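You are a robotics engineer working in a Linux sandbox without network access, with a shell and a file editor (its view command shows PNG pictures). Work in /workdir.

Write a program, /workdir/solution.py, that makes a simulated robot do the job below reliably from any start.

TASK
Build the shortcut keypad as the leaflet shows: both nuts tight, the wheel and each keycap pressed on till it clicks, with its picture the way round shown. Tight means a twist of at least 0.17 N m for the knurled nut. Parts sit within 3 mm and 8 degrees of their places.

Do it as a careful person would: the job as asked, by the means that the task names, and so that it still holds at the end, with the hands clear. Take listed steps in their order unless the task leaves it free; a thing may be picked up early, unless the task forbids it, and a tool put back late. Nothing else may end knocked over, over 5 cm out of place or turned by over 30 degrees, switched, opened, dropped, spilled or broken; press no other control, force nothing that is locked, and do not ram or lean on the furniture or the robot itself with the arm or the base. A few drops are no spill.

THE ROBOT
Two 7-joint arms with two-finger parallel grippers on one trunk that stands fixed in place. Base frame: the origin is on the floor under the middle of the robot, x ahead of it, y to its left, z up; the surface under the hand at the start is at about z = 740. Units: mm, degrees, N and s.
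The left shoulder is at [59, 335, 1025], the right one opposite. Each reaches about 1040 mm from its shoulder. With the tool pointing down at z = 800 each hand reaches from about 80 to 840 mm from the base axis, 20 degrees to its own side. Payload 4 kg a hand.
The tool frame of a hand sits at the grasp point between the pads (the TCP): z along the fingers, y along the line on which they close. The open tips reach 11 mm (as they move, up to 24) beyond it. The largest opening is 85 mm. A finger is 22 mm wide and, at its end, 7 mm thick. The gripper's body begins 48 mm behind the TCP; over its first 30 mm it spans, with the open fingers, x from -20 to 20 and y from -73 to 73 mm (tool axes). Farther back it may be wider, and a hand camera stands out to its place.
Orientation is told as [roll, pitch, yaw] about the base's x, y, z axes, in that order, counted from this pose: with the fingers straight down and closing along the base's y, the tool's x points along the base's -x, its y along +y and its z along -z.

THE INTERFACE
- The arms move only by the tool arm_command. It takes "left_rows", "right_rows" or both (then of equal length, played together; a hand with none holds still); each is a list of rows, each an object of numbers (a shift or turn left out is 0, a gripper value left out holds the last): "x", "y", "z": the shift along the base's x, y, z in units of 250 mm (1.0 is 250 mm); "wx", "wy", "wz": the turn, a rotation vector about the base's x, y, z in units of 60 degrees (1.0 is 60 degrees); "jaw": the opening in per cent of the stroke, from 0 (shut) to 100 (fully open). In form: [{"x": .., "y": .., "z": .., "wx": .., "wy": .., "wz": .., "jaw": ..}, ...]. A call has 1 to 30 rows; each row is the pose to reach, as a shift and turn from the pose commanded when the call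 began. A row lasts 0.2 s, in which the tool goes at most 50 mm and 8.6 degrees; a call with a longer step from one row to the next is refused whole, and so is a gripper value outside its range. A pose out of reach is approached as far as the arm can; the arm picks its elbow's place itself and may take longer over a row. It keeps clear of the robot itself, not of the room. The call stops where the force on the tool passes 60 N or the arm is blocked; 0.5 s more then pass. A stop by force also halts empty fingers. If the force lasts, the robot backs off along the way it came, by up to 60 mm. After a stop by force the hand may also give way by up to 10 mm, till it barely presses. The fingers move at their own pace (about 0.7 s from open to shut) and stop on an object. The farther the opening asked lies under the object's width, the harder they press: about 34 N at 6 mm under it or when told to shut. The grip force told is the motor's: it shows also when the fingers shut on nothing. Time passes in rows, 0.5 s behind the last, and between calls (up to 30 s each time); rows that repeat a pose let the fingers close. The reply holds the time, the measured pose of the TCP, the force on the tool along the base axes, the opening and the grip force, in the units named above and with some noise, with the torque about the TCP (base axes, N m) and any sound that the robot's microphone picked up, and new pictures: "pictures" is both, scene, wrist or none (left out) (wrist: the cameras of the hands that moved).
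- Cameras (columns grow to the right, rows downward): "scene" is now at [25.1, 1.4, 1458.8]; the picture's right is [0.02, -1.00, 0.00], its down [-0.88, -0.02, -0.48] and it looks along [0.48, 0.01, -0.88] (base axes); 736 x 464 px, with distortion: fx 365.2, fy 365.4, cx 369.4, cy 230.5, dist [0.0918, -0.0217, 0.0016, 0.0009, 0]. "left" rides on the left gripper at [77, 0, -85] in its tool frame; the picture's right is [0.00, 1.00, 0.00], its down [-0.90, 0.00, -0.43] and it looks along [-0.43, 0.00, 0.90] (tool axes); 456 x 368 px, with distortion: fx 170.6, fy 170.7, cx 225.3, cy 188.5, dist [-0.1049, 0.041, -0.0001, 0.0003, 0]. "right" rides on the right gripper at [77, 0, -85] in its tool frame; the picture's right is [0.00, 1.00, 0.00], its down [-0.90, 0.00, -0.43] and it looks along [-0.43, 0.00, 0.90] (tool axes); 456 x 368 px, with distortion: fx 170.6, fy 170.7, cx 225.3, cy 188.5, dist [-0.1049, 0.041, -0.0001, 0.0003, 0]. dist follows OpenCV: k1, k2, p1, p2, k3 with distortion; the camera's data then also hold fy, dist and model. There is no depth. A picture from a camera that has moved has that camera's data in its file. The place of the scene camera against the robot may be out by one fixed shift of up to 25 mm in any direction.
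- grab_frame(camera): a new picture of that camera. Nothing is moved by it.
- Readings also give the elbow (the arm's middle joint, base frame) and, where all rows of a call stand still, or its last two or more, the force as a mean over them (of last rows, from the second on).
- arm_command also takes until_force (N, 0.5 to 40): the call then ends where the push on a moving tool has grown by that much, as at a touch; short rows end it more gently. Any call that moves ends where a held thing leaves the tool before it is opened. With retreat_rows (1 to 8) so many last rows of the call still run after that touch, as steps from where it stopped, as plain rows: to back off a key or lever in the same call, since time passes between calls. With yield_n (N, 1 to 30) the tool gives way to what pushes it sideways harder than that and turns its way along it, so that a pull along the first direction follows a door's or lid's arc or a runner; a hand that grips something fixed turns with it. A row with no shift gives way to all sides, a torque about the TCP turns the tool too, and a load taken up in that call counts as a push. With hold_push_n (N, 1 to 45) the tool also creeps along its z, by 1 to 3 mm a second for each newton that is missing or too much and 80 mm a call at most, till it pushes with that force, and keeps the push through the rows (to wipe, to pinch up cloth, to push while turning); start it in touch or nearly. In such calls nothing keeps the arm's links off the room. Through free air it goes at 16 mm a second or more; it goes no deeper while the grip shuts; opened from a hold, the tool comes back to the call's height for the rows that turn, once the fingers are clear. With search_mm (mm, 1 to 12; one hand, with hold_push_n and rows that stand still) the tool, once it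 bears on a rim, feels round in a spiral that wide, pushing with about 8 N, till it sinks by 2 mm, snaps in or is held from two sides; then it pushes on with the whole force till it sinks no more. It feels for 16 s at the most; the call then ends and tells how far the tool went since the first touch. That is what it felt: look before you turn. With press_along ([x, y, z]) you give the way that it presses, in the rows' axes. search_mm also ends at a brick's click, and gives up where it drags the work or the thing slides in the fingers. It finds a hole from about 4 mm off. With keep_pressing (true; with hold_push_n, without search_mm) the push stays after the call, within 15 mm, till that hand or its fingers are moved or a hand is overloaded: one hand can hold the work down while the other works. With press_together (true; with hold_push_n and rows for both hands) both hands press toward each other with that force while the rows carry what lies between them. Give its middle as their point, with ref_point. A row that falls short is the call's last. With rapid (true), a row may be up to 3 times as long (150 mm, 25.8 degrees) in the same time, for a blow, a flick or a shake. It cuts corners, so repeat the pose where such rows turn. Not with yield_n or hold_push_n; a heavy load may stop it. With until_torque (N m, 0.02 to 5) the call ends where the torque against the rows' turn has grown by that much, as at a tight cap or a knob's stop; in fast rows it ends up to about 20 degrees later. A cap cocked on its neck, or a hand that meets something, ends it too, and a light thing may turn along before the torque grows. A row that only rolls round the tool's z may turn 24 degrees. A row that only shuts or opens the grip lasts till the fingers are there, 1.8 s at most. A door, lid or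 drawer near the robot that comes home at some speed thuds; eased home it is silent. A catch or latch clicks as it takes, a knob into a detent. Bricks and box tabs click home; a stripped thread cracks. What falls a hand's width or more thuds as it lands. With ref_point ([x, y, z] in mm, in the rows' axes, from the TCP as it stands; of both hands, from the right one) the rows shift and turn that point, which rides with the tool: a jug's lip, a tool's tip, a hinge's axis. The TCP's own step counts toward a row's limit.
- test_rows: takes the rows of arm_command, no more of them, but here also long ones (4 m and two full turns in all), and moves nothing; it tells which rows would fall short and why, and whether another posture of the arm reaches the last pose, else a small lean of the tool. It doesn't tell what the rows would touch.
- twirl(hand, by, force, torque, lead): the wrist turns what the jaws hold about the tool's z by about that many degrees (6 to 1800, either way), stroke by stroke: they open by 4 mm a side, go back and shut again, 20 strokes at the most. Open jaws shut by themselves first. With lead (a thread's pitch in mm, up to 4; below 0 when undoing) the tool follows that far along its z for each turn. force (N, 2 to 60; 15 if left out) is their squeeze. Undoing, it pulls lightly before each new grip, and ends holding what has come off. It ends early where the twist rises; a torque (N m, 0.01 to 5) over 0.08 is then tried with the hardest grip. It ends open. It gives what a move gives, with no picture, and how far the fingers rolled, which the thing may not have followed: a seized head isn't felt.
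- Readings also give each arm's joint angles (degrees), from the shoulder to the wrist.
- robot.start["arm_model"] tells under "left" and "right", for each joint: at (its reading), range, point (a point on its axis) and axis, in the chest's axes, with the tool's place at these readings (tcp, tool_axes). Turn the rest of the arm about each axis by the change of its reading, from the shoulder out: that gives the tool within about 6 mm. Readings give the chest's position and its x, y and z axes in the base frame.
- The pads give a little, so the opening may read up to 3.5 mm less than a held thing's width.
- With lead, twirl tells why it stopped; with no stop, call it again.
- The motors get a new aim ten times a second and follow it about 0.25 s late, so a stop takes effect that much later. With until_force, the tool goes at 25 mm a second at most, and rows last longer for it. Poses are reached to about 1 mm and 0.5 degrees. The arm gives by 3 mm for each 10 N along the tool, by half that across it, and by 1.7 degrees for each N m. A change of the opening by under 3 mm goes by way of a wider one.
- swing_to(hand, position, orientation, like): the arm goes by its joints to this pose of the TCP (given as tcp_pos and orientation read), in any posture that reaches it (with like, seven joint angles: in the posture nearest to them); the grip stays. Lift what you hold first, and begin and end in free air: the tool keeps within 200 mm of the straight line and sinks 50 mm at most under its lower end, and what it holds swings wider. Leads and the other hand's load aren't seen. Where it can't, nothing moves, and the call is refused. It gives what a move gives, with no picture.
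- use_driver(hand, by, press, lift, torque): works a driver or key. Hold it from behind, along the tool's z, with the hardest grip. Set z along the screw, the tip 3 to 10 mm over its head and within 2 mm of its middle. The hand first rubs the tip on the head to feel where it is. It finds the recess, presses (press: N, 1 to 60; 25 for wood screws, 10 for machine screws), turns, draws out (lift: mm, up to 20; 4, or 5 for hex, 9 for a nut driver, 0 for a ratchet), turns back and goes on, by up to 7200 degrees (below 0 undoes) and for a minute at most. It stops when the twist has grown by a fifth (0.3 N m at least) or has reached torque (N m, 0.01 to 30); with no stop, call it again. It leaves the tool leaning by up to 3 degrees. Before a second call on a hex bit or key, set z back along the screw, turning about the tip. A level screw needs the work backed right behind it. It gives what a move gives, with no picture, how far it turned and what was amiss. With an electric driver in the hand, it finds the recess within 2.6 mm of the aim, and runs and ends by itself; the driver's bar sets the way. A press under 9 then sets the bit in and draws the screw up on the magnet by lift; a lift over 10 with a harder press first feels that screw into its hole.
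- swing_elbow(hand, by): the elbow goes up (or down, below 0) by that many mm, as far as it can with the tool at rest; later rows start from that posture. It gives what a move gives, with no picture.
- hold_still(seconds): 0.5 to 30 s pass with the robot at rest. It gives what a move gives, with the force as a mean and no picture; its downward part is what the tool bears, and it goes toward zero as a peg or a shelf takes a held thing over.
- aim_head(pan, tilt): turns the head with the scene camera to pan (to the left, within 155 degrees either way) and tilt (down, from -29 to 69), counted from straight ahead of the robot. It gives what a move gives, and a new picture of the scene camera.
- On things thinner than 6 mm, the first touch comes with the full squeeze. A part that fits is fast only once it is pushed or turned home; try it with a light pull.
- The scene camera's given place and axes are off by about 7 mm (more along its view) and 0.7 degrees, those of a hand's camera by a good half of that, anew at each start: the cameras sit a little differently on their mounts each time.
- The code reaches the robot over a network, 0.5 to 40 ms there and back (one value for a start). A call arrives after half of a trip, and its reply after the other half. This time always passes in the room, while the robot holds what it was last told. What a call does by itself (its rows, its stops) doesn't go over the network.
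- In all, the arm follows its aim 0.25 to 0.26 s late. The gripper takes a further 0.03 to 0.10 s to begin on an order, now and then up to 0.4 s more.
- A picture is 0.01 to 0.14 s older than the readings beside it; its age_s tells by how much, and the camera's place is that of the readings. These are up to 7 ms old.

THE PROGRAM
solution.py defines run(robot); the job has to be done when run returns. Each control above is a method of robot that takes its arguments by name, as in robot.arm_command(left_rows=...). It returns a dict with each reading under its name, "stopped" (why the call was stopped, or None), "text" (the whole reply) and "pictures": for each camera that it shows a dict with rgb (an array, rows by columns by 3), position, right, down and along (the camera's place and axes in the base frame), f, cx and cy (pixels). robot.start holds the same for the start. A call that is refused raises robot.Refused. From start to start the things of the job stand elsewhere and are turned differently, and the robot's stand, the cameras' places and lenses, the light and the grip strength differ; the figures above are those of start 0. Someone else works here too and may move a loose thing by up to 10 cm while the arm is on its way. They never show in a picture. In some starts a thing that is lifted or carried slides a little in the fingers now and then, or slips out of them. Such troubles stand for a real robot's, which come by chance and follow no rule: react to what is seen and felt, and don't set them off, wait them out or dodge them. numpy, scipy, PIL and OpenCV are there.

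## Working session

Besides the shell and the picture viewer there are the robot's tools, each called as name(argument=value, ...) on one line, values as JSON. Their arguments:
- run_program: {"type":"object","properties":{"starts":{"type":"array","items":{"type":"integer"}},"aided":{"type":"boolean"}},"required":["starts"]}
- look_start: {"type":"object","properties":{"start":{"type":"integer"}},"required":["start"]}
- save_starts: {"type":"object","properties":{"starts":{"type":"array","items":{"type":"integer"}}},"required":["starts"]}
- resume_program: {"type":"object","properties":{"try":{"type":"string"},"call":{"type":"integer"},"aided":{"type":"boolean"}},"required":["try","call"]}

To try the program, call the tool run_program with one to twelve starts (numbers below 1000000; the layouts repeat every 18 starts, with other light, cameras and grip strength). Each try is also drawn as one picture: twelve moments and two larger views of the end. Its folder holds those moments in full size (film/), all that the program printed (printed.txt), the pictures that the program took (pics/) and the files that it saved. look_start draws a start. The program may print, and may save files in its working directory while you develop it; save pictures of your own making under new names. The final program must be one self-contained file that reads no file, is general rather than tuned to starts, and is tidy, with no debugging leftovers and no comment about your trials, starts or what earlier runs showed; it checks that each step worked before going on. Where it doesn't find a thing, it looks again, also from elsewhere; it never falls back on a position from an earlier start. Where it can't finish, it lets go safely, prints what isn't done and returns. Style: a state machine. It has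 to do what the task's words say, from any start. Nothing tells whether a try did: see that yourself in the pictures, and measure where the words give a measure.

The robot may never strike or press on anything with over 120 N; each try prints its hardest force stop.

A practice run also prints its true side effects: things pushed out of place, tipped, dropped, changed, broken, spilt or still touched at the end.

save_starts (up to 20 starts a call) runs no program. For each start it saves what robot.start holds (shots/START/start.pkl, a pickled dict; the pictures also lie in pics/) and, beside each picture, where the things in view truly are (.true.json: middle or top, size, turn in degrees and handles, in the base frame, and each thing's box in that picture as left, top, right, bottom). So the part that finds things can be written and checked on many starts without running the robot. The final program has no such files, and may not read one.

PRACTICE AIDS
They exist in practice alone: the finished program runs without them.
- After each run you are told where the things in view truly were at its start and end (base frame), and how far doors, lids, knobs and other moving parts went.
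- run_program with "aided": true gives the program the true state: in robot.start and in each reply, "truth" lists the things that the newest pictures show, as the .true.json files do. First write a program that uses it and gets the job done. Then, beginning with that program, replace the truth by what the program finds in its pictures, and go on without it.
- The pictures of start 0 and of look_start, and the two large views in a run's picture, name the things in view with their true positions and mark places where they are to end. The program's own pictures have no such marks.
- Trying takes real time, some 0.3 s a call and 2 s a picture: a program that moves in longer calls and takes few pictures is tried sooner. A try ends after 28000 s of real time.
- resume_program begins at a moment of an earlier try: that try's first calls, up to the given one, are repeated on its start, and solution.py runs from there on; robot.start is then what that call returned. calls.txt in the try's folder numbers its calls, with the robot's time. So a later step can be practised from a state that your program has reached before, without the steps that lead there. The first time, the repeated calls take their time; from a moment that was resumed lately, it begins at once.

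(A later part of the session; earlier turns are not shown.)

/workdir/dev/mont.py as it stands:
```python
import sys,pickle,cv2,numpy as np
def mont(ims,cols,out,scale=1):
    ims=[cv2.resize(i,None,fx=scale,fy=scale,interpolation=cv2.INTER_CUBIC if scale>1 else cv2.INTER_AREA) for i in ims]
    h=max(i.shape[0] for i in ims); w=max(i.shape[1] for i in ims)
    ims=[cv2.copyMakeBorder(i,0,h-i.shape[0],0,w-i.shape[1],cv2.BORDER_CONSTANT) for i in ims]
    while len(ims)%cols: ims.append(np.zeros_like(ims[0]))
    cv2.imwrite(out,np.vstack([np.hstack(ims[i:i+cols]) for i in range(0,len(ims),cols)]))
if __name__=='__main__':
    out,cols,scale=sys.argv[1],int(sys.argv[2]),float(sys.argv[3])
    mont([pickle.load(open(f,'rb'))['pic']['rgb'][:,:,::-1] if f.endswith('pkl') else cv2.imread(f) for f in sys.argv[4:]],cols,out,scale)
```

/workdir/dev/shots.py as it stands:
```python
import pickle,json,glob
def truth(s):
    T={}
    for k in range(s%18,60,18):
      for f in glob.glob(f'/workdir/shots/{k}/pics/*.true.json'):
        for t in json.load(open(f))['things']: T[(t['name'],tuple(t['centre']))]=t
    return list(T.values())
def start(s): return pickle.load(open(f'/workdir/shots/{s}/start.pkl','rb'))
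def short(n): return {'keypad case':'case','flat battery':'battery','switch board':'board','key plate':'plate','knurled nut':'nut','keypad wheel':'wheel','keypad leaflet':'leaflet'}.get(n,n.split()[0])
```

```bash
cd /workdir/dev; cat src/50_hand.py src/55_plan.py; cat hooks.py mk.py lg.sh sb.sh
```

```text
# ---------------------------------------------------------------- the arms

MOUNT = frame(-77, 0, 85, yaw=90, roll=154.55)
TRAVEL = 92.0       # TCP height at which fingers and load clear the finished keypad
GIVE = 0.5          # mm by which the arm yields to each N along the tool


def overhang(opening):
    """How far the fingertips reach beyond the TCP."""
    return float(np.interp(opening, [0, 22, 35, 48, 58, 72, 85],
                           [24.0, 23.9, 23.0, 21.3, 19.3, 15.6, 10.8]))


def hand_blocks(opening):
    """What the gripper hides from its own camera."""
    blocks = [block(0, 0, 50, 150, 45, 80)]
    for side in (-1, 1):
        blocks += [block(0, side * (opening / 2 + 8), 24, 15, -overhang(opening) - 1, 20),
                   block(0, side * (opening / 2 + 24), 40, 50, 32 - overhang(opening), 50)]
    return blocks


def hand_balls(opening):
    """Balls that enclose the fingers, the gripper, its camera and the wrist."""
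    tip = -overhang(opening)
    balls = [(0, 0, z, 46) for z in range(95, 340, 30)]
    balls += [(-77, y, 98, 26) for y in (-35, 0, 35)]
    for side in (-1, 1):
        balls += [(0, side * 48, z, 26) for z in (52, 72)]
        for x in (-7, 0, 7):
            balls += [(x, side * (opening / 2 + r), tip + z, r)
                      for z, r in ((4, 4), (11, 4), (19, 5), (28, 6), (38, 8), (50, 14))]
    return np.array(balls, float)


class Hand:
    """One arm. It scatters about its aim, the more the faster it goes, so the aim is tracked."""

    def __init__(self, robot, side):
        self.robot, self.side = robot, side
        self.sign = 1 if side == "left" else -1
        self.shoulder = np.array([59, 335 * self.sign, 285])
        self.rest = frame(400, 420 * self.sign, 280, 80 * self.sign)
        self.mount, self.calibrated = MOUNT, False
        self.clicked = False        # a part was heard to go home, and not to come off again
        self.read(robot.start)
        self.aim, self.doubt = self.pose[:3, 3].copy(), 1.0

    def read(self, reply):
        x, y, z = reply[self.side + "_tcp_pos"]
        roll, pitch, yaw = reply[self.side + "_orientation"]
        self.pose = frame(x, y, z - TABLE, yaw, pitch, roll)
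        rough = self.neutral((x, y)) - self.sign * reply[self.side + "_joint angles"][6]
        self.yaw = rough + wrap(yaw - rough)
        self.opening = reply[self.side + "_grip_width"]
        self.push = reply[self.side + "_force"][2]
        self.twist = reply[self.side + "_ft_torque"][2]
        self.holding = reply[self.side + "_grasp_force"] > 5 and self.opening > 5
        self.stopped = reply["stopped"] or ""
        heard = " ".join(re.findall("^heard.*", reply["text"], re.MULTILINE))
        for sound in re.findall("snap|click|pop", heard):
            self.clicked = sound != "pop"

    def stretch(self, pose):
        """How far the wrist is from the shoulder in this pose."""
        return norm(moved(pose, [0, 0, 309.5]) - self.shoulder)

    def reaches(self, pose):
        return 243 < self.stretch(pose) < 721 and self.sign * pose[1, 3] > -230

    def neutral(self, place):
        """The yaw at which the last joint is in the middle of its range at this place."""
        x, y = place[0] - self.shoulder[0], place[1] - self.shoulder[1]
        return np.degrees(np.arctan2(y, x)) + 165 * self.sign

    def wound(self, pose):
        """How far the last joint is from the middle of its range in this pose."""
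        return wrap(heading(pose) - self.neutral(pose[:2, 3]))

    def play(self, steps, jaw=None, **options):
        """Runs rows given as (shift in mm, rotation vector in degrees); jaw is in mm."""
        steps = np.array(steps, float)
        rows = [dict(zip(("x", "y", "z", "wx", "wy", "wz"), step))
                for step in (steps / [250, 250, 250, 60, 60, 60]).tolist()]
        if jaw is not None:
            rows[0]["jaw"] = float(np.clip(jaw / 0.85, 0, 100))
        carrying = self.holding and jaw is None
        reply = self.robot.arm_command(**{self.side + "_rows": rows}, **options)
        self.read(reply)

        self.aim = self.aim + steps[-1, :3]
        miss = self.pose[:3, 3] - self.aim - [0, 0, GIVE * self.push * (abs(self.push) > 2)]
        stride = norm(np.diff(steps[:, :3], axis=0, prepend=0), axis=1)[-1]
        scatter = 0.45 + min(stride, 8 if "until_force" in options else 50) / 18
        if "until_force" in options and self.stopped or "hold_push_n" in options:
            self.aim[2], miss[2] = self.aim[2] + miss[2], 0
        if re.search("the measured one|short by", reply["text"]) or norm(miss) > 3 + 4 * scatter:
            self.aim, self.doubt = self.aim + miss, scatter ** 2
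        elif stride > 0.3 and "hold_push_n" not in options:
            gain = self.doubt / (self.doubt + scatter ** 2)
            self.aim, self.doubt = self.aim + gain * miss, (1 - gain) * self.doubt + 0.03
        if carrying and not self.holding or "left the tool" in self.stopped:
            raise Setback("the part slipped out of the fingers")

    def stay(self, rows=1, jaw=None, **options):
        self.play(np.zeros((rows, 6)), jaw, **options)

    def move(self, goal, pace=25.0, **options):
        """A short straight move, at most pace mm in a row."""
        step = np.r_[goal[:3, 3] - self.aim, turn_between(self.pose, goal)]
        count = min(int(max(norm(step[:3]) / pace, norm(step[3:]) / 8.4)) + 1, 30)
        self.play(np.linspace(0, 1, count + 1)[1:, None] * step, **options)

    def to_height(self, z, pace=25.0, **options):
        goal = self.pose.copy()
        goal[:3, 3] = *self.aim[:2], z
        self.move(goal, pace, **options)

    def roll(self, angle, stride, **options):
        count = int(np.ceil(abs(angle) / stride))
        self.play(np.linspace(0, 1, count + 1)[1:, None] * [0, 0, 0, 0, 0, angle], **options)

    def stir(self, radius, force):
        """Pushes lightly and rubs round in a spiral, out and back, so that a part finds its way in."""
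        phase = np.linspace(0, 1, 31)[1:]
        spiral = radius * np.sin(np.pi * phase) * np.exp(8j * np.pi * phase)
        self.play(np.c_[spiral.real, spiral.imag, np.zeros((30, 4))], hold_push_n=force)

    def course(self, corners, pivot, pace=48.0, swing=23.0):
        """Stations (x, y, z, yaw) from here by way of corners; the wrist rolls at number pivot."""
        places = [self.aim] + [pose[:3, 3] for pose in corners]
        marks = [np.r_[place, self.yaw - self.neutral(self.aim)] for place in places[:pivot + 1]]
        marks += [np.r_[place, self.wound(corners[-1])] for place in places[pivot:]]
        stations = [np.r_[self.aim, self.yaw]]
        for a, b in zip(marks, marks[1:]):
            length = norm(b[:3] - a[:3])
            for count in range(int(length / pace) + 1, 100):
                leg = np.linspace(a, b, count + 1)
                leg[:, 3] += self.neutral(leg.T)
                if np.abs(np.diff(leg[:, 3])).max() < (8.4 if length else swing):
                    break
            stations += list(leg[1:])
        return np.array(stations)

    def follow(self, stations, jaw=None):
        for first in range(0, len(stations) - 1, 30):
            steps = stations[first + 1:first + 31] - stations[first]
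            self.play(np.insert(steps, [3, 3], 0, axis=1), jaw)
            if self.stopped:
                raise Setback(f"the {self.side} hand was stopped on its way")
        if norm(self.pose[:3, 3] - stations[-1, :3]) > 14 or abs(self.yaw - stations[-1, 3]) > 4:
            raise Setback(f"the {self.side} hand fell short of its goal")

    def look(self):
        """A picture from the hand, once the arm has come to rest."""
        self.stay()
        picture = self.robot.grab_frame(camera=self.side)["pictures"][self.side]
        return View(picture, self.pose @ self.mount, [(self.pose, hand_blocks(self.opening))])



# ---------------------------------------------------------------- planning

SLACK = 9.0         # how much wider than a part the fingers open
DETOUR = 6.0        # the strain at which it is better to set a part aside and take it anew
LOW = 28.0          # the height at which a load clears the loose parts,
HIGH = 53.0         # and at which it clears the keypad
STOOP = 15          # the lean of a hand that takes a part at the edge of its reach
TIP = (-30, 50)     # the leans with which it takes a toppled part and puts it down again


def hold(kind, turn, lean=0):
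    """The pose of a hand that holds a part, in the part's frame. Leaning lifts the camera."""
    x, width, tips = kind.grip
    tips += 11 * abs(np.sin(np.radians(lean)))
    return frame(x, 0, tips, turn, lean) @ frame(z=overhang(width))


def hover(kind, pose, turn, lean):
    """The upright pose from which a hand looks at a part before it takes it."""
    overhead = kind.toppled and not kind.rims       # an outline is seen best from straight above
    return level(pose @ hold(kind, turn), TRAVEL + pose[2, 3]) @ frame(70 if overhead else 3 * max(lean, 0))


def loaded(kind):
    """Balls that enclose a hand and the part between its fingers."""
    load = [(x, y, -12, 24) for x in range(-78, 79, 26) for y in (-12, 12) if kind.long]
    return np.vstack([hand_balls(kind.grip[1] + SLACK), *load])


def cheapest(options):
    """Of tuples that begin with a cost, the one that costs least; None if none is possible."""
    best = min(options, key=lambda option: option[0], default=(np.inf,))
    return best if best[0] < np.inf else None


class Planner:
    """Chooses hands, grips, places and routes on a surveyed table."""

    def __init__(self, hands, scene=None):
        self.hands, self.scene, self.tall = hands, scene, []
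        if scene is not None:
            across = scene.points[scene.table][:, 1]
            beside = [block(500, y, 1200, 400, -100, 200) for y in (across.max() + 235, across.min() - 235)]
            self.tall = scene.leaflet + [(np.eye(4), beside)]

    def strain(self, hand, pose, balls):
        """How awkward a pose is for a hand: 0 if it is easy, infinite if it cannot be taken."""
        clear = gap(pose, balls, self.tall) if hand.reaches(pose) else 0
        if clear < 8:
            return np.inf
        wound = hand.sign * hand.wound(pose)
        least, most = (-150, 60) if tilt(pose) < 40 else (-75, -75)
        return (max(least - wound, wound - most, 0) / 60 + max(hand.stretch(pose) - 674, 0) / 50
                + max(45 - clear, 0) / 6)

    def clearest(self, courses, balls):
        """The first of these courses that keeps well clear of all that is tall, else the best."""
        best = (8, None)
        for stations in courses:
            gaps = [gap(frame(*station), balls, self.tall) for station in stations]
            if min(gaps) > min(35, gaps[0] - 2, gaps[-1] - 2):
                return stations
            best = max(best, (min(gaps), stations), key=lambda option: option[0])
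        if best[1] is None:
            raise Setback("there is no clear way past the leaflet")
        return best[1]

    def route(self, hand, goal, balls):
        """A short course to a goal."""
        here = frame(*hand.aim)
        top = max(here[2, 3], goal[2, 3])
        hub = frame(400, np.clip((here[1, 3] + goal[1, 3]) / 2, -180, 180), top)
        ways = [([goal], 0), ([goal], 1), ([hub, goal], 1)]
        ways += [([level(here, z), level(goal, z), goal], 1) for z in (top, 330)]
        ring = [end @ frame(yaw=yaw) @ frame(130) for end in (here, goal) for yaw in range(0, 360, 45)]
        ways += [([corner, goal], 1) for corner in ring if hand.reaches(corner)]
        return self.clearest((hand.course(*way) for way in ways), balls)

    def haul(self, hand, kind, held, goal, keypad):
        """A low course that keeps a load over bare table, where a fall does the least harm."""
        scene = self.scene
        over_keypad = (np.abs(moved(inv(keypad), scene.points)[..., :2]) < [103, 37]).all(-1)
        harm = 0.15 + (scene.room < 6) + 4 * over_keypad + 8 * (scene.inland < 20)
        load = moved(held, lattice(kind.size[0] / 2 + 8, kind.size[1] / 2 + 8, 8)) @ [1, 1j, 0]

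        def below(layer, stations):
            x, y, _, yaw = stations.T[..., None]
            points = x + 1j * y + np.exp(1j * np.radians(yaw)) * load.ravel()
            return scene.value(layer, np.dstack([points.real, points.imag])).max(1)

        def risk(stations):
            return below(harm, stations)[1:] @ norm(np.diff(stations, axis=0) * [1, 1, 0, 0.5], axis=1)

        middle = (hand.aim + goal[:3, 3]) / 2
        corners = [keypad @ frame(x, y) for x, y in product((-135, 135), (-65, 65))]
        ways = [[frame(*middle + shift)] for shift in lattice(150, 150, 50).reshape(-1, 3)]
        courses = [hand.course([level(pose, hand.aim[2]) for pose in (*way, goal)], pivot, 24, 8.4)
                   for way in [[], *ways, *permutations(corners, 2)] if all(map(hand.reaches, way))
                   for pivot in range(len(way) + 2)]
        for stations in courses:
            stations[:, 2] = np.where(maximum_filter(below(over_keypad, stations), 3), HIGH, LOW) - held[2, 3]
        return self.clearest(sorted(courses, key=risk), loaded(kind))

    def approach(self, hand, kind, over, keypad):
        """(cost, lookout, brink): poses beside the keypad to see it from and to cross over from."""
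        x, y, z = moved(inv(keypad), over[:3, 3])
        balls, options = loaded(kind), []
        for side, yaw, ahead in product((-1, 1), (0, 180), (45, 20, 0)):
            beside = side * (50 + kind.size[1] / 2)
            lookout = keypad @ frame(0, beside, z, yaw) @ frame(ahead)
            brink = frame(*moved(keypad, [x, beside, z]), heading(over))
            options.append((self.strain(hand, lookout, balls) + self.strain(hand, brink, balls)
                            - side * y / 10 - ahead / 30 + apart(lookout, hand.pose) / 200
                            + norm(turn_between(lookout, over)) / 60, lookout, brink))
        return cheapest(options)

    def viewpoint(self, spot):
        """(cost, hand, pose) from which a spot on the table is seen well."""
        balls = hand_balls(70)
        poses = [frame(*spot[:2, 3], TRAVEL, yaw) @ frame(40) for yaw in range(0, 360, 20)]
        return cheapest((self.strain(hand, pose, balls) + apart(pose, hand.pose) / 500 - hand.calibrated
                         + abs(hand.wound(pose) - hand.wound(hand.pose)) / 300, hand, pose)
                        for hand, pose in product(self.hands, poses))

    def tour(self, hand, part):
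        """Poses that show a long part to a hand from all sides."""
        balls, poses = hand_balls(85), []
        for wound, side, height in ((-150, 50, 95), (-65, -50, 150), (20, 50, 150), (100, -50, 95)):
            middle = frame(*part[:2, 3], 0, hand.neutral(part[:2, 3]) + wound * hand.sign)
            options = [middle @ frame(x, y, z) for z, x, y in
                       product((height, height + 50), (40, 10, 80), (side, -side, 0))]
            poses += [pose for pose in options if self.strain(hand, pose, balls) < np.inf
                      and gap(pose, balls, self.tall) > 45][:1]
        return poses

    def goal(self, hand, kind, turn, place):
        """(cost, yaw): the best way round to put a held part on its place."""
        if kind in CAPS and turn % 180:
            return None
        step = 30 if kind is NUT else 360 if kind in CAPS or kind is PLATE else 180
        first, balls = 0 if kind.period else -turn, loaded(kind)
        return cheapest((self.strain(hand, place @ frame(yaw=yaw) @ hold(kind, turn), balls), yaw)
                        for yaw in range(first, first + 360, step))

    def neighbours(self, kind, pose):
        """The solids around a part, shifted by what the survey is out at the part itself."""
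        spots = [spot for spot, _ in self.scene.spots]
        own = self.scene.parts.get(kind, min(spots, key=lambda spot: apart(spot, pose), default=pose))
        shift = frame(*(pose - own)[:2, 3]) if apart(own, pose) < 24 else np.eye(4)
        solids = [(there, other.blocks) for other, there in self.scene.parts.items() if other is not kind]
        solids += [(spot, [block(0, 0, 14, 14, 0, 16)]) for spot in spots if apart(spot, pose) > 24]
        return [(shift @ there, blocks) for there, blocks in solids]

    def grip(self, kind, pose, place, failed=(), hands=None):
        """(cost, hand, turn, lean): the best way to take a part that is to go to a place, if any.

        Grasps like those that have failed before are avoided."""
        around = self.neighbours(kind, pose)
        balls, options = hand_balls(kind.grip[1] + SLACK), []
        turns = range(0, 360, 90 if kind in CAPS else 180 if kind.period else 30)
        grips = [*product(turns, (0, STOOP))] + [(0, TIP[0])] * kind.toppled
        for hand, (turn, lean) in product(hands or self.hands, grips):
            grasp = pose @ hold(kind, turn, lean)
            if not hand.reaches(hover(kind, pose, turn, lean)):
                continue
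            goal = None if place is None or lean else self.goal(hand, kind, turn, place)
            onward = 0 if lean == TIP[0] else min(goal[0], DETOUR) if goal else DETOUR + lean / 5
            options.append((self.strain(hand, grasp, balls) + onward
                            + max(8 - gap(grasp, balls, around), 0) * 0.8
                            + sum(4 for other in failed if agree(grasp, other, 15, 40))
                            + apart(grasp, hand.pose) / 400
                            + abs(hand.wound(grasp) - hand.wound(hand.pose)) / 400, hand, turn, lean))
        return cheapest(options)

    def stroke(self, hand, pose):
        """The widest clear sweep of the wrist about a pose at its neutral yaw: (from, to)."""
        angles = np.arange(-155, 101, 15) * hand.sign
        balls = loaded(NUT)
        clear = np.array([gap(pose @ frame(yaw=angle), balls, self.tall) for angle in angles])
        runs = label(clear >= min(30, np.median(clear)))[0]
        widest = angles[runs == 1 + np.bincount(runs)[1:].argmax()]
        return widest.max(), widest.min()

    def awkwardness(self, kind, pose):
        """The strain for both hands of working on a part that lies at a pose."""
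        places = [KEYS[0], KEYS[4], (50, 17), (50, -17)] if kind.grip is CASE.grip else [(0, 0)]
        balls = hand_balls(30)
        return max(min(self.strain(hand, pose @ frame(*place) @ hold(kind, turn), balls) for turn in (0, 180))
                   for hand, place in product(self.hands, places))

    def free_places(self, kind):
        """Poses on the bare table where both hands can work on a part, the handiest first."""
        scene, room = self.scene, self.scene.room
        outline = box_rim(0, 0, *kind.size[:2], 0)[::3, :3]
        middles = scene.points[::8, ::8][room[::8, ::8] > kind.size[1] / 2 + 12]
        spots = np.array([spot[:3, 3] for spot, _ in scene.spots] + [(0, 0, 0)])
        options = []
        for middle, yaw in product(middles[np.abs(middles[:, 1]) < 200], range(0, 180, 30)):
            pose = frame(*middle, yaw)
            rim = moved(pose, outline)
            free = min(scene.value(room, rim).min(), norm(rim[:, None] - spots, axis=2).min() - 14)
            if free > 12:
                options.append((norm(middle[:2] - [430, 0]) / 12 - min(free, 30), pose))
        options.sort(key=lambda option: option[0])
        return (pose for _, pose in options if self.awkwardness(kind, pose) < 0.5)


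# ======== development hooks
import pickle as _pk, time as _tm, traceback as _tb
_SHORT={'keypad case':'case','flat battery':'battery','switch board':'board','key plate':'plate','knurled nut':'nut','keypad wheel':'wheel','keypad leaflet':'leaflet'}
class Spy:
    def __init__(s,r,log): s.r=r; s.start=r.start; s.Refused=r.Refused; s.log=log; s.n=0; s.last=r.start; s.t=0
    def __getattr__(s,n):
        def f(**k):
            s.n+=1
            r=s.last=getattr(s.r,n)(**k); s.t=r.get('time_s',s.t)
            if n=='arm_command':
                d='left' if 'left_rows' in k else 'right'; rows=k[d+'_rows']; p=r[d+'_tcp_pos']
                heard=[l for l in r['text'].splitlines() if l.startswith('heard')]
                print('    #%d t%.0f %s n%d %s-> %.1f %.1f %.1f y%.1f w%.1f F%s M%s %s %s'%(s.n,s.t,d[0],len(rows),''.join('%s=%s '%(a,b) for a,b in k.items() if 'rows' not in a)+('jaw=%.0f '%(rows[0]['jaw']*.85) if 'jaw' in rows[0] else ''),p[0],p[1],p[2]-740,r[d+'_orientation'][2],r[d+'_grip_width'],r[d+'_force'],r[d+'_ft_torque'],(r['stopped'] or '')[-90:-45],heard or ''),s.near(p) if r[d+'_grasp_force']>5 else '',file=s.log)
            if n=='aim_head':
                pic=r['pictures']['scene']; _pk.dump(dict(pic=pic,truth=r.get('truth'),done=len(s.b.fitted),keypad=s.b.keypad,shift=s.b.head_shift),open('s%03d.pkl'%s.n,'wb'))
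            return r
        return f
    def near(s,p):
        T=s.last.get('truth') or []
        if not T: return ''
        t=min(T,key=lambda t:norm(np.array(t['centre'])-p+[0,0,15]))
        return '| %s %s y%.0f tilt%s g%.0f'%(_SHORT.get(t['name'],t['name'].split()[0]),(np.array(t['centre'])-p).round(1),t['yaw'],t['tilt'],max(s.last['left_grasp_force'],s.last['right_grasp_force']))
def run(robot):
    np.set_printoptions(precision=1,suppress=True,linewidth=200)
    log=open('log.txt','w',1); spy=Spy(robot,log)
    if RESUME: spy.start=robot.hold_still(seconds=.5)
    b=spy.b=Build(spy); cur=['']
    look=Hand.look
    def look2(h):
        v=look(h)
        _pk.dump(dict(pic=v.picture,pose=h.pose,opening=h.opening,mount=h.mount,side=h.side,truth=spy.last.get('truth'),done=len(b.fitted),kind=b.kind and b.kind.name,held=b.held,keypad=b.keypad,part=b.pose,state=cur[0]),open('v%03d_%s.pkl'%(spy.n,cur[0]),'wb'))
        return v
    Hand.look=look2
    play=Hand.play; ml=open('miss.txt','w',1)
    def play2(h,steps,*a,**k):
        want=h.aim+np.array(steps)[-1,:3]; play(h,steps,*a,**k)
        st=norm(np.diff(np.array(steps)[:,:3],axis=0,prepend=0),axis=1)[-1]
        print(spy.n,h.sign,'%.2f'%st,int('until_force' in k),int(bool(h.stopped) or 'hold_push_n' in k),*(h.pose[:3,3]-want).round(2),*h.pose[:3,3],round(h.yaw,1),file=ml)
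    Hand.play=play2
    def P(p): return 'None' if p is None else '(%.1f %.1f %.1f y%.1f)'%(*p[:3,3],heading(p))
    def wrapstate(name):
        f=getattr(b,name)
        def g():
            cur[0]=name; t=_tm.process_time()
            if name=='survey':
                _pk.dump(dict(done=len(b.fitted),keypad=b.keypad,shift=b.head_shift,mounts=[(h.mount,h.calibrated) for h in b.hands]),open('b%03d.pkl'%spy.n,'wb'))
                if len(b.fitted)>=STOP: return None
            try: return f()
            except Setback as e: print('SETBACK',e,file=log); raise
            finally: print('%s done=%d #%d t%.0f %s %s turn=%s part%s keypad%s cpu%.1f'%(name.upper(),len(b.fitted),spy.n,spy.t,b.kind and b.kind.name,b.hand.side,b.turn,P(b.pose),P(b.keypad),_tm.process_time()-t),file=log)
        setattr(b,name,g)
    for n in 'survey choose calibrate search aim grasp set_aside carry insert lay_down press start_nut run_down tighten check recover inspect retry rejoin'.split():
        if hasattr(b,n): wrapstate(n)
    if RESUME:
        b.fitted=STEPS[:RESUME['done']]; b.keypad=RESUME['keypad']; b.head_shift=RESUME['shift']; b.model=keypad_after(b.fitted)
        for h,(m,c) in zip(b.hands,RESUME['mounts']): h.mount,h.calibrated=m,c
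    try: b.run()
    except Exception: _tb.print_exc(file=log); print(_tb.format_exc()[-800:])
"""mk.py [final] [stop=N] [resume=path/b###.pkl]"""
import sys,glob,pickle
s=''.join(open(f).read() for f in sorted(glob.glob('/workdir/dev/src/*.py')))
o=dict(a.split('=') for a in sys.argv[1:] if '=' in a)
if 'final' not in sys.argv:
    s+=open('/workdir/dev/hooks.py').read()+'\nSTOP=%s\nRESUME=%s\n'%(o.get('stop',99),'_pk.loads(%r)'%open(o['resume'],'rb').read() if 'resume' in o else None)
    if 'extra' in o: s+=open(o['extra']).read()
compile(s,'s','exec'); open('/workdir/solution.py','w').write(s)
#!/bin/bash
# lg.sh run from to : call lines in a range
awk -v a=$2 -v b=$3 '{n=0; for(i=1;i<=4;i++) if(substr($i,1,1)=="#") n=substr($i,2)+0; if(n==0) n=m; m=n; if(n>=a && n<=b) print}' /workdir/runs/$1/log.txt | sed 's/^ *//; s/, /,/g; s/until_//; s/hold_push_n/hp/; s/keypad(.*//; s/as was asked.*lies on/STOP/; s/[a-z]* hand): the torque.*aske/TORQUE/; s/  */ /g' | cut -c1-${4:-170}
#!/bin/bash
# sb.sh run pattern before after [max]
grep -m${5:-9} -B$3 -A$4 "SETBACK.*$2" /workdir/runs/$1/log.txt | sed 's/, /,/g; s/keypad(.*//; s/M\[[^]]*\]//; s/^ *//; s/as was asked.*lies on/STOP/; s/o*w [0-9]* ([a-z]* hand): the held.*too/LEFT/; s/until_//; s/hold_push_n/hp/; s/  */ /g' | cut -c1-150
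```

```bash
cd /workdir/dev; grep -E "^[A-Z]" ../runs/033_start36/log.txt | head -90 | cut -c1-150; ls ../runs/033_start36 | head -80 | tr '\n' ' '; cat data.py
```

```text
SURVEY done=0 #3 t7 None left turn=0 partNone keypad(502.8 -69.8 0.0 y177.0) cpu3.1
CHOOSE done=0 #3 t7 battery left turn=0 part(500.0 175.0 0.0 y113.0) keypad(502.8 -69.8 0.0 y177.0) cpu0.0
AIM done=0 #3 t7 battery left turn=0 part(500.0 175.0 0.0 y113.0) keypad(502.8 -69.8 0.0 y177.0) cpu0.0
CALIBRATE done=0 #15 t30 battery left turn=0 part(500.0 175.0 0.0 y113.0) keypad(502.8 -69.8 0.0 y177.0) cpu5.6
SURVEY done=0 #17 t37 battery left turn=0 part(500.0 175.0 0.0 y113.0) keypad(502.8 -69.8 0.0 y177.0) cpu2.0
SURVEY done=0 #18 t40 battery left turn=0 part(500.0 175.0 0.0 y113.0) keypad(502.8 -69.8 0.0 y177.0) cpu2.2
CHOOSE done=0 #18 t40 battery left turn=0 part(501.1 167.0 0.0 y113.0) keypad(502.8 -69.8 0.0 y177.0) cpu0.0
AIM done=0 #21 t46 battery left turn=0 part(496.2 166.2 0.0 y110.2) keypad(502.8 -69.8 0.0 y177.0) cpu0.2
AIM done=0 #24 t47 battery left turn=0 part(496.0 165.9 0.0 y109.8) keypad(502.8 -69.8 0.0 y177.0) cpu0.2
GRASP done=0 #28 t53 battery left turn=0 part(496.0 165.9 0.0 y109.8) keypad(502.8 -69.8 0.0 y177.0) cpu0.0
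CARRY done=0 #34 t62 battery left turn=0 part(496.0 165.9 0.0 y109.8) keypad(500.0 -71.7 0.0 y176.2) cpu0.7
INSERT done=0 #39 t79 battery left turn=0 part(496.0 165.9 0.0 y109.8) keypad(500.0 -71.7 0.0 y176.2) cpu0.0
RETRY done=0 #39 t79 battery left turn=0 part(496.0 165.9 0.0 y109.8) keypad(500.0 -71.7 0.0 y176.2) cpu0.0
CARRY done=0 #45 t86 battery left turn=0 part(496.0 165.9 0.0 y109.8) keypad(500.2 -72.0 0.0 y176.3) cpu0.7
INSERT done=0 #50 t104 battery left turn=0 part(496.0 165.9 0.0 y109.8) keypad(500.2 -72.0 0.0 y176.3) cpu0.0
SETBACK the battery does not go in
RETRY done=0 #50 t104 battery left turn=0 part(496.0 165.9 0.0 y109.8) keypad(500.2 -72.0 0.0 y176.3) cpu0.0
RECOVER done=0 #56 t118 battery left turn=0 part(496.0 165.9 0.0 y109.8) keypad(500.2 -72.0 0.0 y176.3) cpu0.1
SURVEY done=0 #59 t124 battery left turn=0 part(496.0 165.9 0.0 y109.8) keypad(500.2 -72.0 0.0 y176.3) cpu2.4
CHOOSE done=0 #59 t124 battery left turn=0 part(497.5 167.5 0.0 y113.0) keypad(500.2 -72.0 0.0 y176.3) cpu0.0
AIM done=0 #62 t131 battery left turn=0 part(495.2 165.7 0.0 y109.8) keypad(500.2 -72.0 0.0 y176.3) cpu1.6
GRASP done=0 #66 t139 battery left turn=0 part(495.2 165.7 0.0 y109.8) keypad(500.2 -72.0 0.0 y176.3) cpu0.0
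CARRY done=0 #72 t148 battery left turn=0 part(495.2 165.7 0.0 y109.8) keypad(500.2 -72.3 0.0 y176.5) cpu0.7
INSERT done=0 #77 t166 battery left turn=0 part(495.2 165.7 0.0 y109.8) keypad(500.2 -72.3 0.0 y176.5) cpu0.0
RETRY done=0 #77 t166 battery left turn=0 part(495.2 165.7 0.0 y109.8) keypad(500.2 -72.3 0.0 y176.5) cpu0.0
CARRY done=0 #83 t172 battery left turn=0 part(495.2 165.7 0.0 y109.8) keypad(500.2 -72.2 0.0 y176.4) cpu0.7
INSERT done=0 #88 t190 battery left turn=0 part(495.2 165.7 0.0 y109.8) keypad(500.2 -72.2 0.0 y176.4) cpu0.0
SETBACK the battery does not go in
RETRY done=0 #88 t190 battery left turn=0 part(495.2 165.7 0.0 y109.8) keypad(500.2 -72.2 0.0 y176.4) cpu0.0
RECOVER done=0 #94 t203 battery left turn=0 part(495.2 165.7 0.0 y109.8) keypad(500.2 -72.2 0.0 y176.4) cpu0.1
SURVEY done=0 #97 t210 battery left turn=0 part(495.2 165.7 0.0 y109.8) keypad(500.2 -72.2 0.0 y176.4) cpu2.1
CHOOSE done=0 #97 t210 battery left turn=0 part(498.6 167.0 0.0 y113.0) keypad(500.2 -72.2 0.0 y176.4) cpu0.0
AIM done=0 #100 t217 battery left turn=0 part(494.8 165.8 0.0 y109.9) keypad(500.2 -72.2 0.0 y176.4) cpu1.6
AIM done=0 #103 t220 battery left turn=0 part(494.6 165.6 0.0 y110.0) keypad(500.2 -72.2 0.0 y176.4) cpu1.6
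GRASP done=0 #107 t227 battery left turn=0 part(494.6 165.6 0.0 y110.0) keypad(500.2 -72.2 0.0 y176.4) cpu0.0
CARRY done=0 #113 t237 battery left turn=0 part(494.6 165.6 0.0 y110.0) keypad(500.2 -72.4 0.0 y176.5) cpu0.7
INSERT done=0 #118 t255 battery left turn=0 part(494.6 165.6 0.0 y110.0) keypad(500.2 -72.4 0.0 y176.5) cpu0.0
RETRY done=0 #118 t255 battery left turn=0 part(494.6 165.6 0.0 y110.0) keypad(500.2 -72.4 0.0 y176.5) cpu0.0
CARRY done=0 #124 t261 battery left turn=0 part(494.6 165.6 0.0 y110.0) keypad(500.3 -72.3 0.0 y176.3) cpu0.7
INSERT done=0 #129 t279 battery left turn=0 part(494.6 165.6 0.0 y110.0) keypad(500.3 -72.3 0.0 y176.3) cpu0.0
SETBACK the battery does not go in
RETRY done=0 #129 t279 battery left turn=0 part(494.6 165.6 0.0 y110.0) keypad(500.3 -72.3 0.0 y176.3) cpu0.0
RECOVER done=0 #135 t290 battery left turn=0 part(494.6 165.6 0.0 y110.0) keypad(500.3 -72.3 0.0 y176.3) cpu0.1
SURVEY done=0 #138 t297 battery left turn=0 part(494.6 165.6 0.0 y110.0) keypad(500.3 -72.3 0.0 y176.3) cpu2.1
CHOOSE done=0 #138 t297 battery left turn=0 part(501.4 165.5 0.0 y113.0) keypad(500.3 -72.3 0.0 y176.3) cpu0.0
AIM done=0 #141 t304 battery left turn=0 part(495.2 165.9 0.0 y109.4) keypad(500.3 -72.3 0.0 y176.3) cpu1.7
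AIM done=0 #144 t308 battery left turn=0 part(495.0 165.8 0.0 y109.7) keypad(500.3 -72.3 0.0 y176.3) cpu1.6
GRASP done=0 #148 t315 battery left turn=0 part(495.0 165.8 0.0 y109.7) keypad(500.3 -72.3 0.0 y176.3) cpu0.0
CARRY done=0 #154 t325 battery left turn=0 part(495.0 165.8 0.0 y109.7) keypad(500.3 -72.1 0.0 y176.2) cpu0.7
INSERT done=0 #159 t343 battery left turn=0 part(495.0 165.8 0.0 y109.7) keypad(500.3 -72.1 0.0 y176.2) cpu0.0
RETRY done=0 #159 t343 battery left turn=0 part(495.0 165.8 0.0 y109.7) keypad(500.3 -72.1 0.0 y176.2) cpu0.0
CARRY done=0 #165 t349 battery left turn=0 part(495.0 165.8 0.0 y109.7) keypad(500.1 -72.0 0.0 y176.2) cpu0.6
INSERT done=0 #170 t367 battery left turn=0 part(495.0 165.8 0.0 y109.7) keypad(500.1 -72.0 0.0 y176.2) cpu0.0
SETBACK the battery does not go in
RETRY done=0 #170 t367 battery left turn=0 part(495.0 165.8 0.0 y109.7) keypad(500.1 -72.0 0.0 y176.2) cpu0.0
RECOVER done=0 #176 t379 battery left turn=0 part(495.0 165.8 0.0 y109.7) keypad(500.1 -72.0 0.0 y176.2) cpu0.1
SURVEY done=0 #179 t385 battery left turn=0 part(495.0 165.8 0.0 y109.7) keypad(500.1 -72.0 0.0 y176.2) cpu2.2
CHOOSE done=0 #179 t385 battery left turn=0 part(498.6 167.0 0.0 y113.0) keypad(500.1 -72.0 0.0 y176.2) cpu0.0
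AIM done=0 #182 t391 battery left turn=0 part(494.9 166.0 0.0 y110.2) keypad(500.1 -72.0 0.0 y176.2) cpu1.7
AIM done=0 #185 t394 battery left turn=0 part(494.8 166.1 0.0 y110.0) keypad(500.1 -72.0 0.0 y176.2) cpu1.7
GRASP done=0 #189 t402 battery left turn=0 part(494.8 166.1 0.0 y110.0) keypad(500.1 -72.0 0.0 y176.2) cpu0.0
CARRY done=0 #195 t411 battery left turn=0 part(494.8 166.1 0.0 y110.0) keypad(500.2 -72.0 0.0 y176.2) cpu0.7
INSERT done=0 #200 t430 battery left turn=0 part(494.8 166.1 0.0 y110.0) keypad(500.2 -72.0 0.0 y176.2) cpu0.0
RETRY done=0 #200 t430 battery left turn=0 part(494.8 166.1 0.0 y110.0) keypad(500.2 -72.0 0.0 y176.2) cpu0.0
CARRY done=0 #206 t437 battery left turn=0 part(494.8 166.1 0.0 y110.0) keypad(500.2 -71.8 0.0 y176.1) cpu0.6
INSERT done=0 #211 t455 battery left turn=0 part(494.8 166.1 0.0 y110.0) keypad(500.2 -71.8 0.0 y176.1) cpu0.0
SETBACK the battery does not go in
RETRY done=0 #211 t455 battery left turn=0 part(494.8 166.1 0.0 y110.0) keypad(500.2 -71.8 0.0 y176.1) cpu0.0
RECOVER done=0 #217 t467 battery left turn=0 part(494.8 166.1 0.0 y110.0) keypad(500.2 -71.8 0.0 y176.1) cpu0.1
SURVEY done=0 #220 t473 battery left turn=0 part(494.8 166.1 0.0 y110.0) keypad(500.2 -71.8 0.0 y176.1) cpu2.1
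CHOOSE done=0 #220 t473 battery left turn=0 part(500.4 165.9 0.0 y113.0) keypad(500.2 -71.8 0.0 y176.1) cpu0.0
AIM done=0 #223 t480 battery left turn=0 part(494.5 166.5 0.0 y110.3) keypad(500.2 -71.8 0.0 y176.1) cpu1.6
AIM done=0 #226 t483 battery left turn=0 part(494.2 167.0 0.0 y110.6) keypad(500.2 -71.8 0.0 y176.1) cpu1.5
GRASP done=0 #230 t490 battery left turn=0 part(494.2 167.0 0.0 y110.6) keypad(500.2 -71.8 0.0 y176.1) cpu0.0
CARRY done=0 #236 t500 battery left turn=0 part(494.2 167.0 0.0 y110.6) keypad(500.2 -72.1 0.0 y176.2) cpu0.6
INSERT done=0 #241 t518 battery left turn=0 part(494.2 167.0 0.0 y110.6) keypad(500.2 -72.1 0.0 y176.2) cpu0.0
RETRY done=0 #241 t518 battery left turn=0 part(494.2 167.0 0.0 y110.6) keypad(500.2 -72.1 0.0 y176.2) cpu0.0
CARRY done=0 #247 t524 battery left turn=0 part(494.2 167.0 0.0 y110.6) keypad(500.3 -72.0 0.0 y176.3) cpu0.6
INSERT done=0 #252 t542 battery left turn=0 part(494.2 167.0 0.0 y110.6) keypad(500.3 -72.0 0.0 y176.3) cpu0.0
SETBACK the battery does not go in
RETRY done=0 #252 t542 battery left turn=0 part(494.2 167.0 0.0 y110.6) keypad(500.3 -72.0 0.0 y176.3) cpu0.0
RECOVER done=0 #258 t554 battery left turn=0 part(494.2 167.0 0.0 y110.6) keypad(500.3 -72.0 0.0 y176.3) cpu0.1
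SURVEY done=0 #261 t561 battery left turn=0 part(494.2 167.0 0.0 y110.6) keypad(500.3 -72.0 0.0 y176.3) cpu2.1
CHOOSE done=0 #261 t561 battery left turn=0 part(498.5 166.9 0.0 y113.0) keypad(500.3 -72.0 0.0 y176.3) cpu0.0
AIM done=0 #264 t568 battery left turn=0 part(494.5 165.6 0.0 y110.6) keypad(500.3 -72.0 0.0 y176.3) cpu1.6
AIM done=0 #267 t572 battery left turn=0 part(494.0 165.7 0.0 y110.6) keypad(500.3 -72.0 0.0 y176.3) cpu1.6
GRASP done=0 #271 t578 battery left turn=0 part(494.0 165.7 0.0 y110.6) keypad(500.3 -72.0 0.0 y176.3) cpu0.0
CARRY done=0 #277 t589 battery left turn=0 part(494.0 165.7 0.0 y110.6) keypad(500.3 -72.1 0.0 y176.3) cpu0.7
INSERT done=0 #282 t606 battery left turn=0 part(494.0 165.7 0.0 y110.6) keypad(500.3 -72.1 0.0 y176.3) cpu0.0
RETRY done=0 #282 t606 battery left turn=0 part(494.0 165.7 0.0 y110.6) keypad(500.3 -72.1 0.0 y176.3) cpu0.0
b000.pkl b015.pkl b017.pkl b056.pkl b094.pkl b1020.pkl b1050.pkl b1067.pkl b135.pkl b176.pkl b217.pkl b258.pkl b299.pkl b332.pkl b359.pkl b383.pkl b400.pkl b560.pkl b580.pkl b678.pkl b692.pkl b694.pkl b721.pkl b749.pkl b778.pkl b795.pkl b817.pkl b842.pkl b872.pkl b904.pkl b932.pkl b960.pkl b977.pkl b998.pkl calls.txt film film.png log.txt miss.txt pics printed.txt s003.pkl s017.pkl s018.pkl s059.pkl s097.pkl s1002.pkl s1024.pkl s1052.pkl s1070.pkl s138.pkl s179.pkl s220.pkl s261.pkl s302.pkl s334.pkl s361.pkl s385.pkl s403.pkl s562.pkl s583.pkl s680.pkl s694.pkl s695.pkl s723.pkl s751.pkl s780.pkl s798.pkl s821.pkl s846.pkl s874.pkl s906.pkl s934.pkl s962.pkl s980.pkl solution.py v006_calibrate.pkl v009_calibrate.pkl v012_calibrate.pkl v015_calibrate.pkl import sys,glob,pickle,warnings
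sys.path.insert(0,'/workdir/dev')
from mont import mont
exec(''.join(open(f).read() for f in sorted(glob.glob('/workdir/dev/src/*.py'))))
np.set_printoptions(precision=2,suppress=True,linewidth=200)
from shots import short
def things(tr): return [(short(t['name']),frame(*t['centre'][:2],t['foot_top_z'][0]-740,t['yaw'])) for t in tr]
def camera_told(pic):
    u,_,v=np.linalg.svd(np.c_[pic['right'],pic['down'],pic['along']]); m=frame(*(np.array(pic['position'])-[0,0,740])); m[:3,:3]=u@v; return m
def loadv(f,mount=None):
    q=pickle.load(open(f,'rb'))
    if 'pose' in q:
        v=View(q['pic'],q['pose']@(q.get('mount',MOUNT) if mount is None else mount[q['side']]),[(q['pose'],hand_blocks(q['opening']))])
    else: v=View(q['pic'],camera_told(q['pic']))
    v.q=q; v.things=things(q.get('truth') or []); v.f=f
    return v
def nearest(v,k):
    c=[p for n,p in v.things if n==k]
    return min(c,key=lambda p:apart(p,v.q['pose']@frame(-30))) if c else None
def bgr(a): return np.ascontiguousarray(a.clip(0,255).astype(np.uint8)[:,:,::-1])
def up(a): return a[::-1,::-1]
RUNS=sorted(glob.glob('/workdir/runs/01[12]_start*'),key=lambda s:int(s.split('start')[1]))
KINDS={k.name.split()[0]:k for k in [CASE,BATTERY,BOARD,PLATE,NUT,WHEEL]+CAPS}
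def draw(v,kind,pose,sc=3,pad=14):
    im=cv2.resize(bgr(v.rgb),None,fx=sc,fy=sc,interpolation=cv2.INTER_CUBIC)
    P=Edges(v,kind,pose,1.5).points if kind.rims else box_rim(0,0,15,15,12.6)[:,:3]
    uv=v.pixels(moved(pose,P))
    for p in uv: cv2.circle(im,tuple(int(round(a)) for a in (p+.5)*sc-.5),1,(0,0,255),-1)
    lo=np.maximum((uv.min(0)-pad)*sc,0).astype(int); hi=((uv.max(0)+pad)*sc).astype(int)
    return im[lo[1]:hi[1],lo[0]:hi[0]]
```

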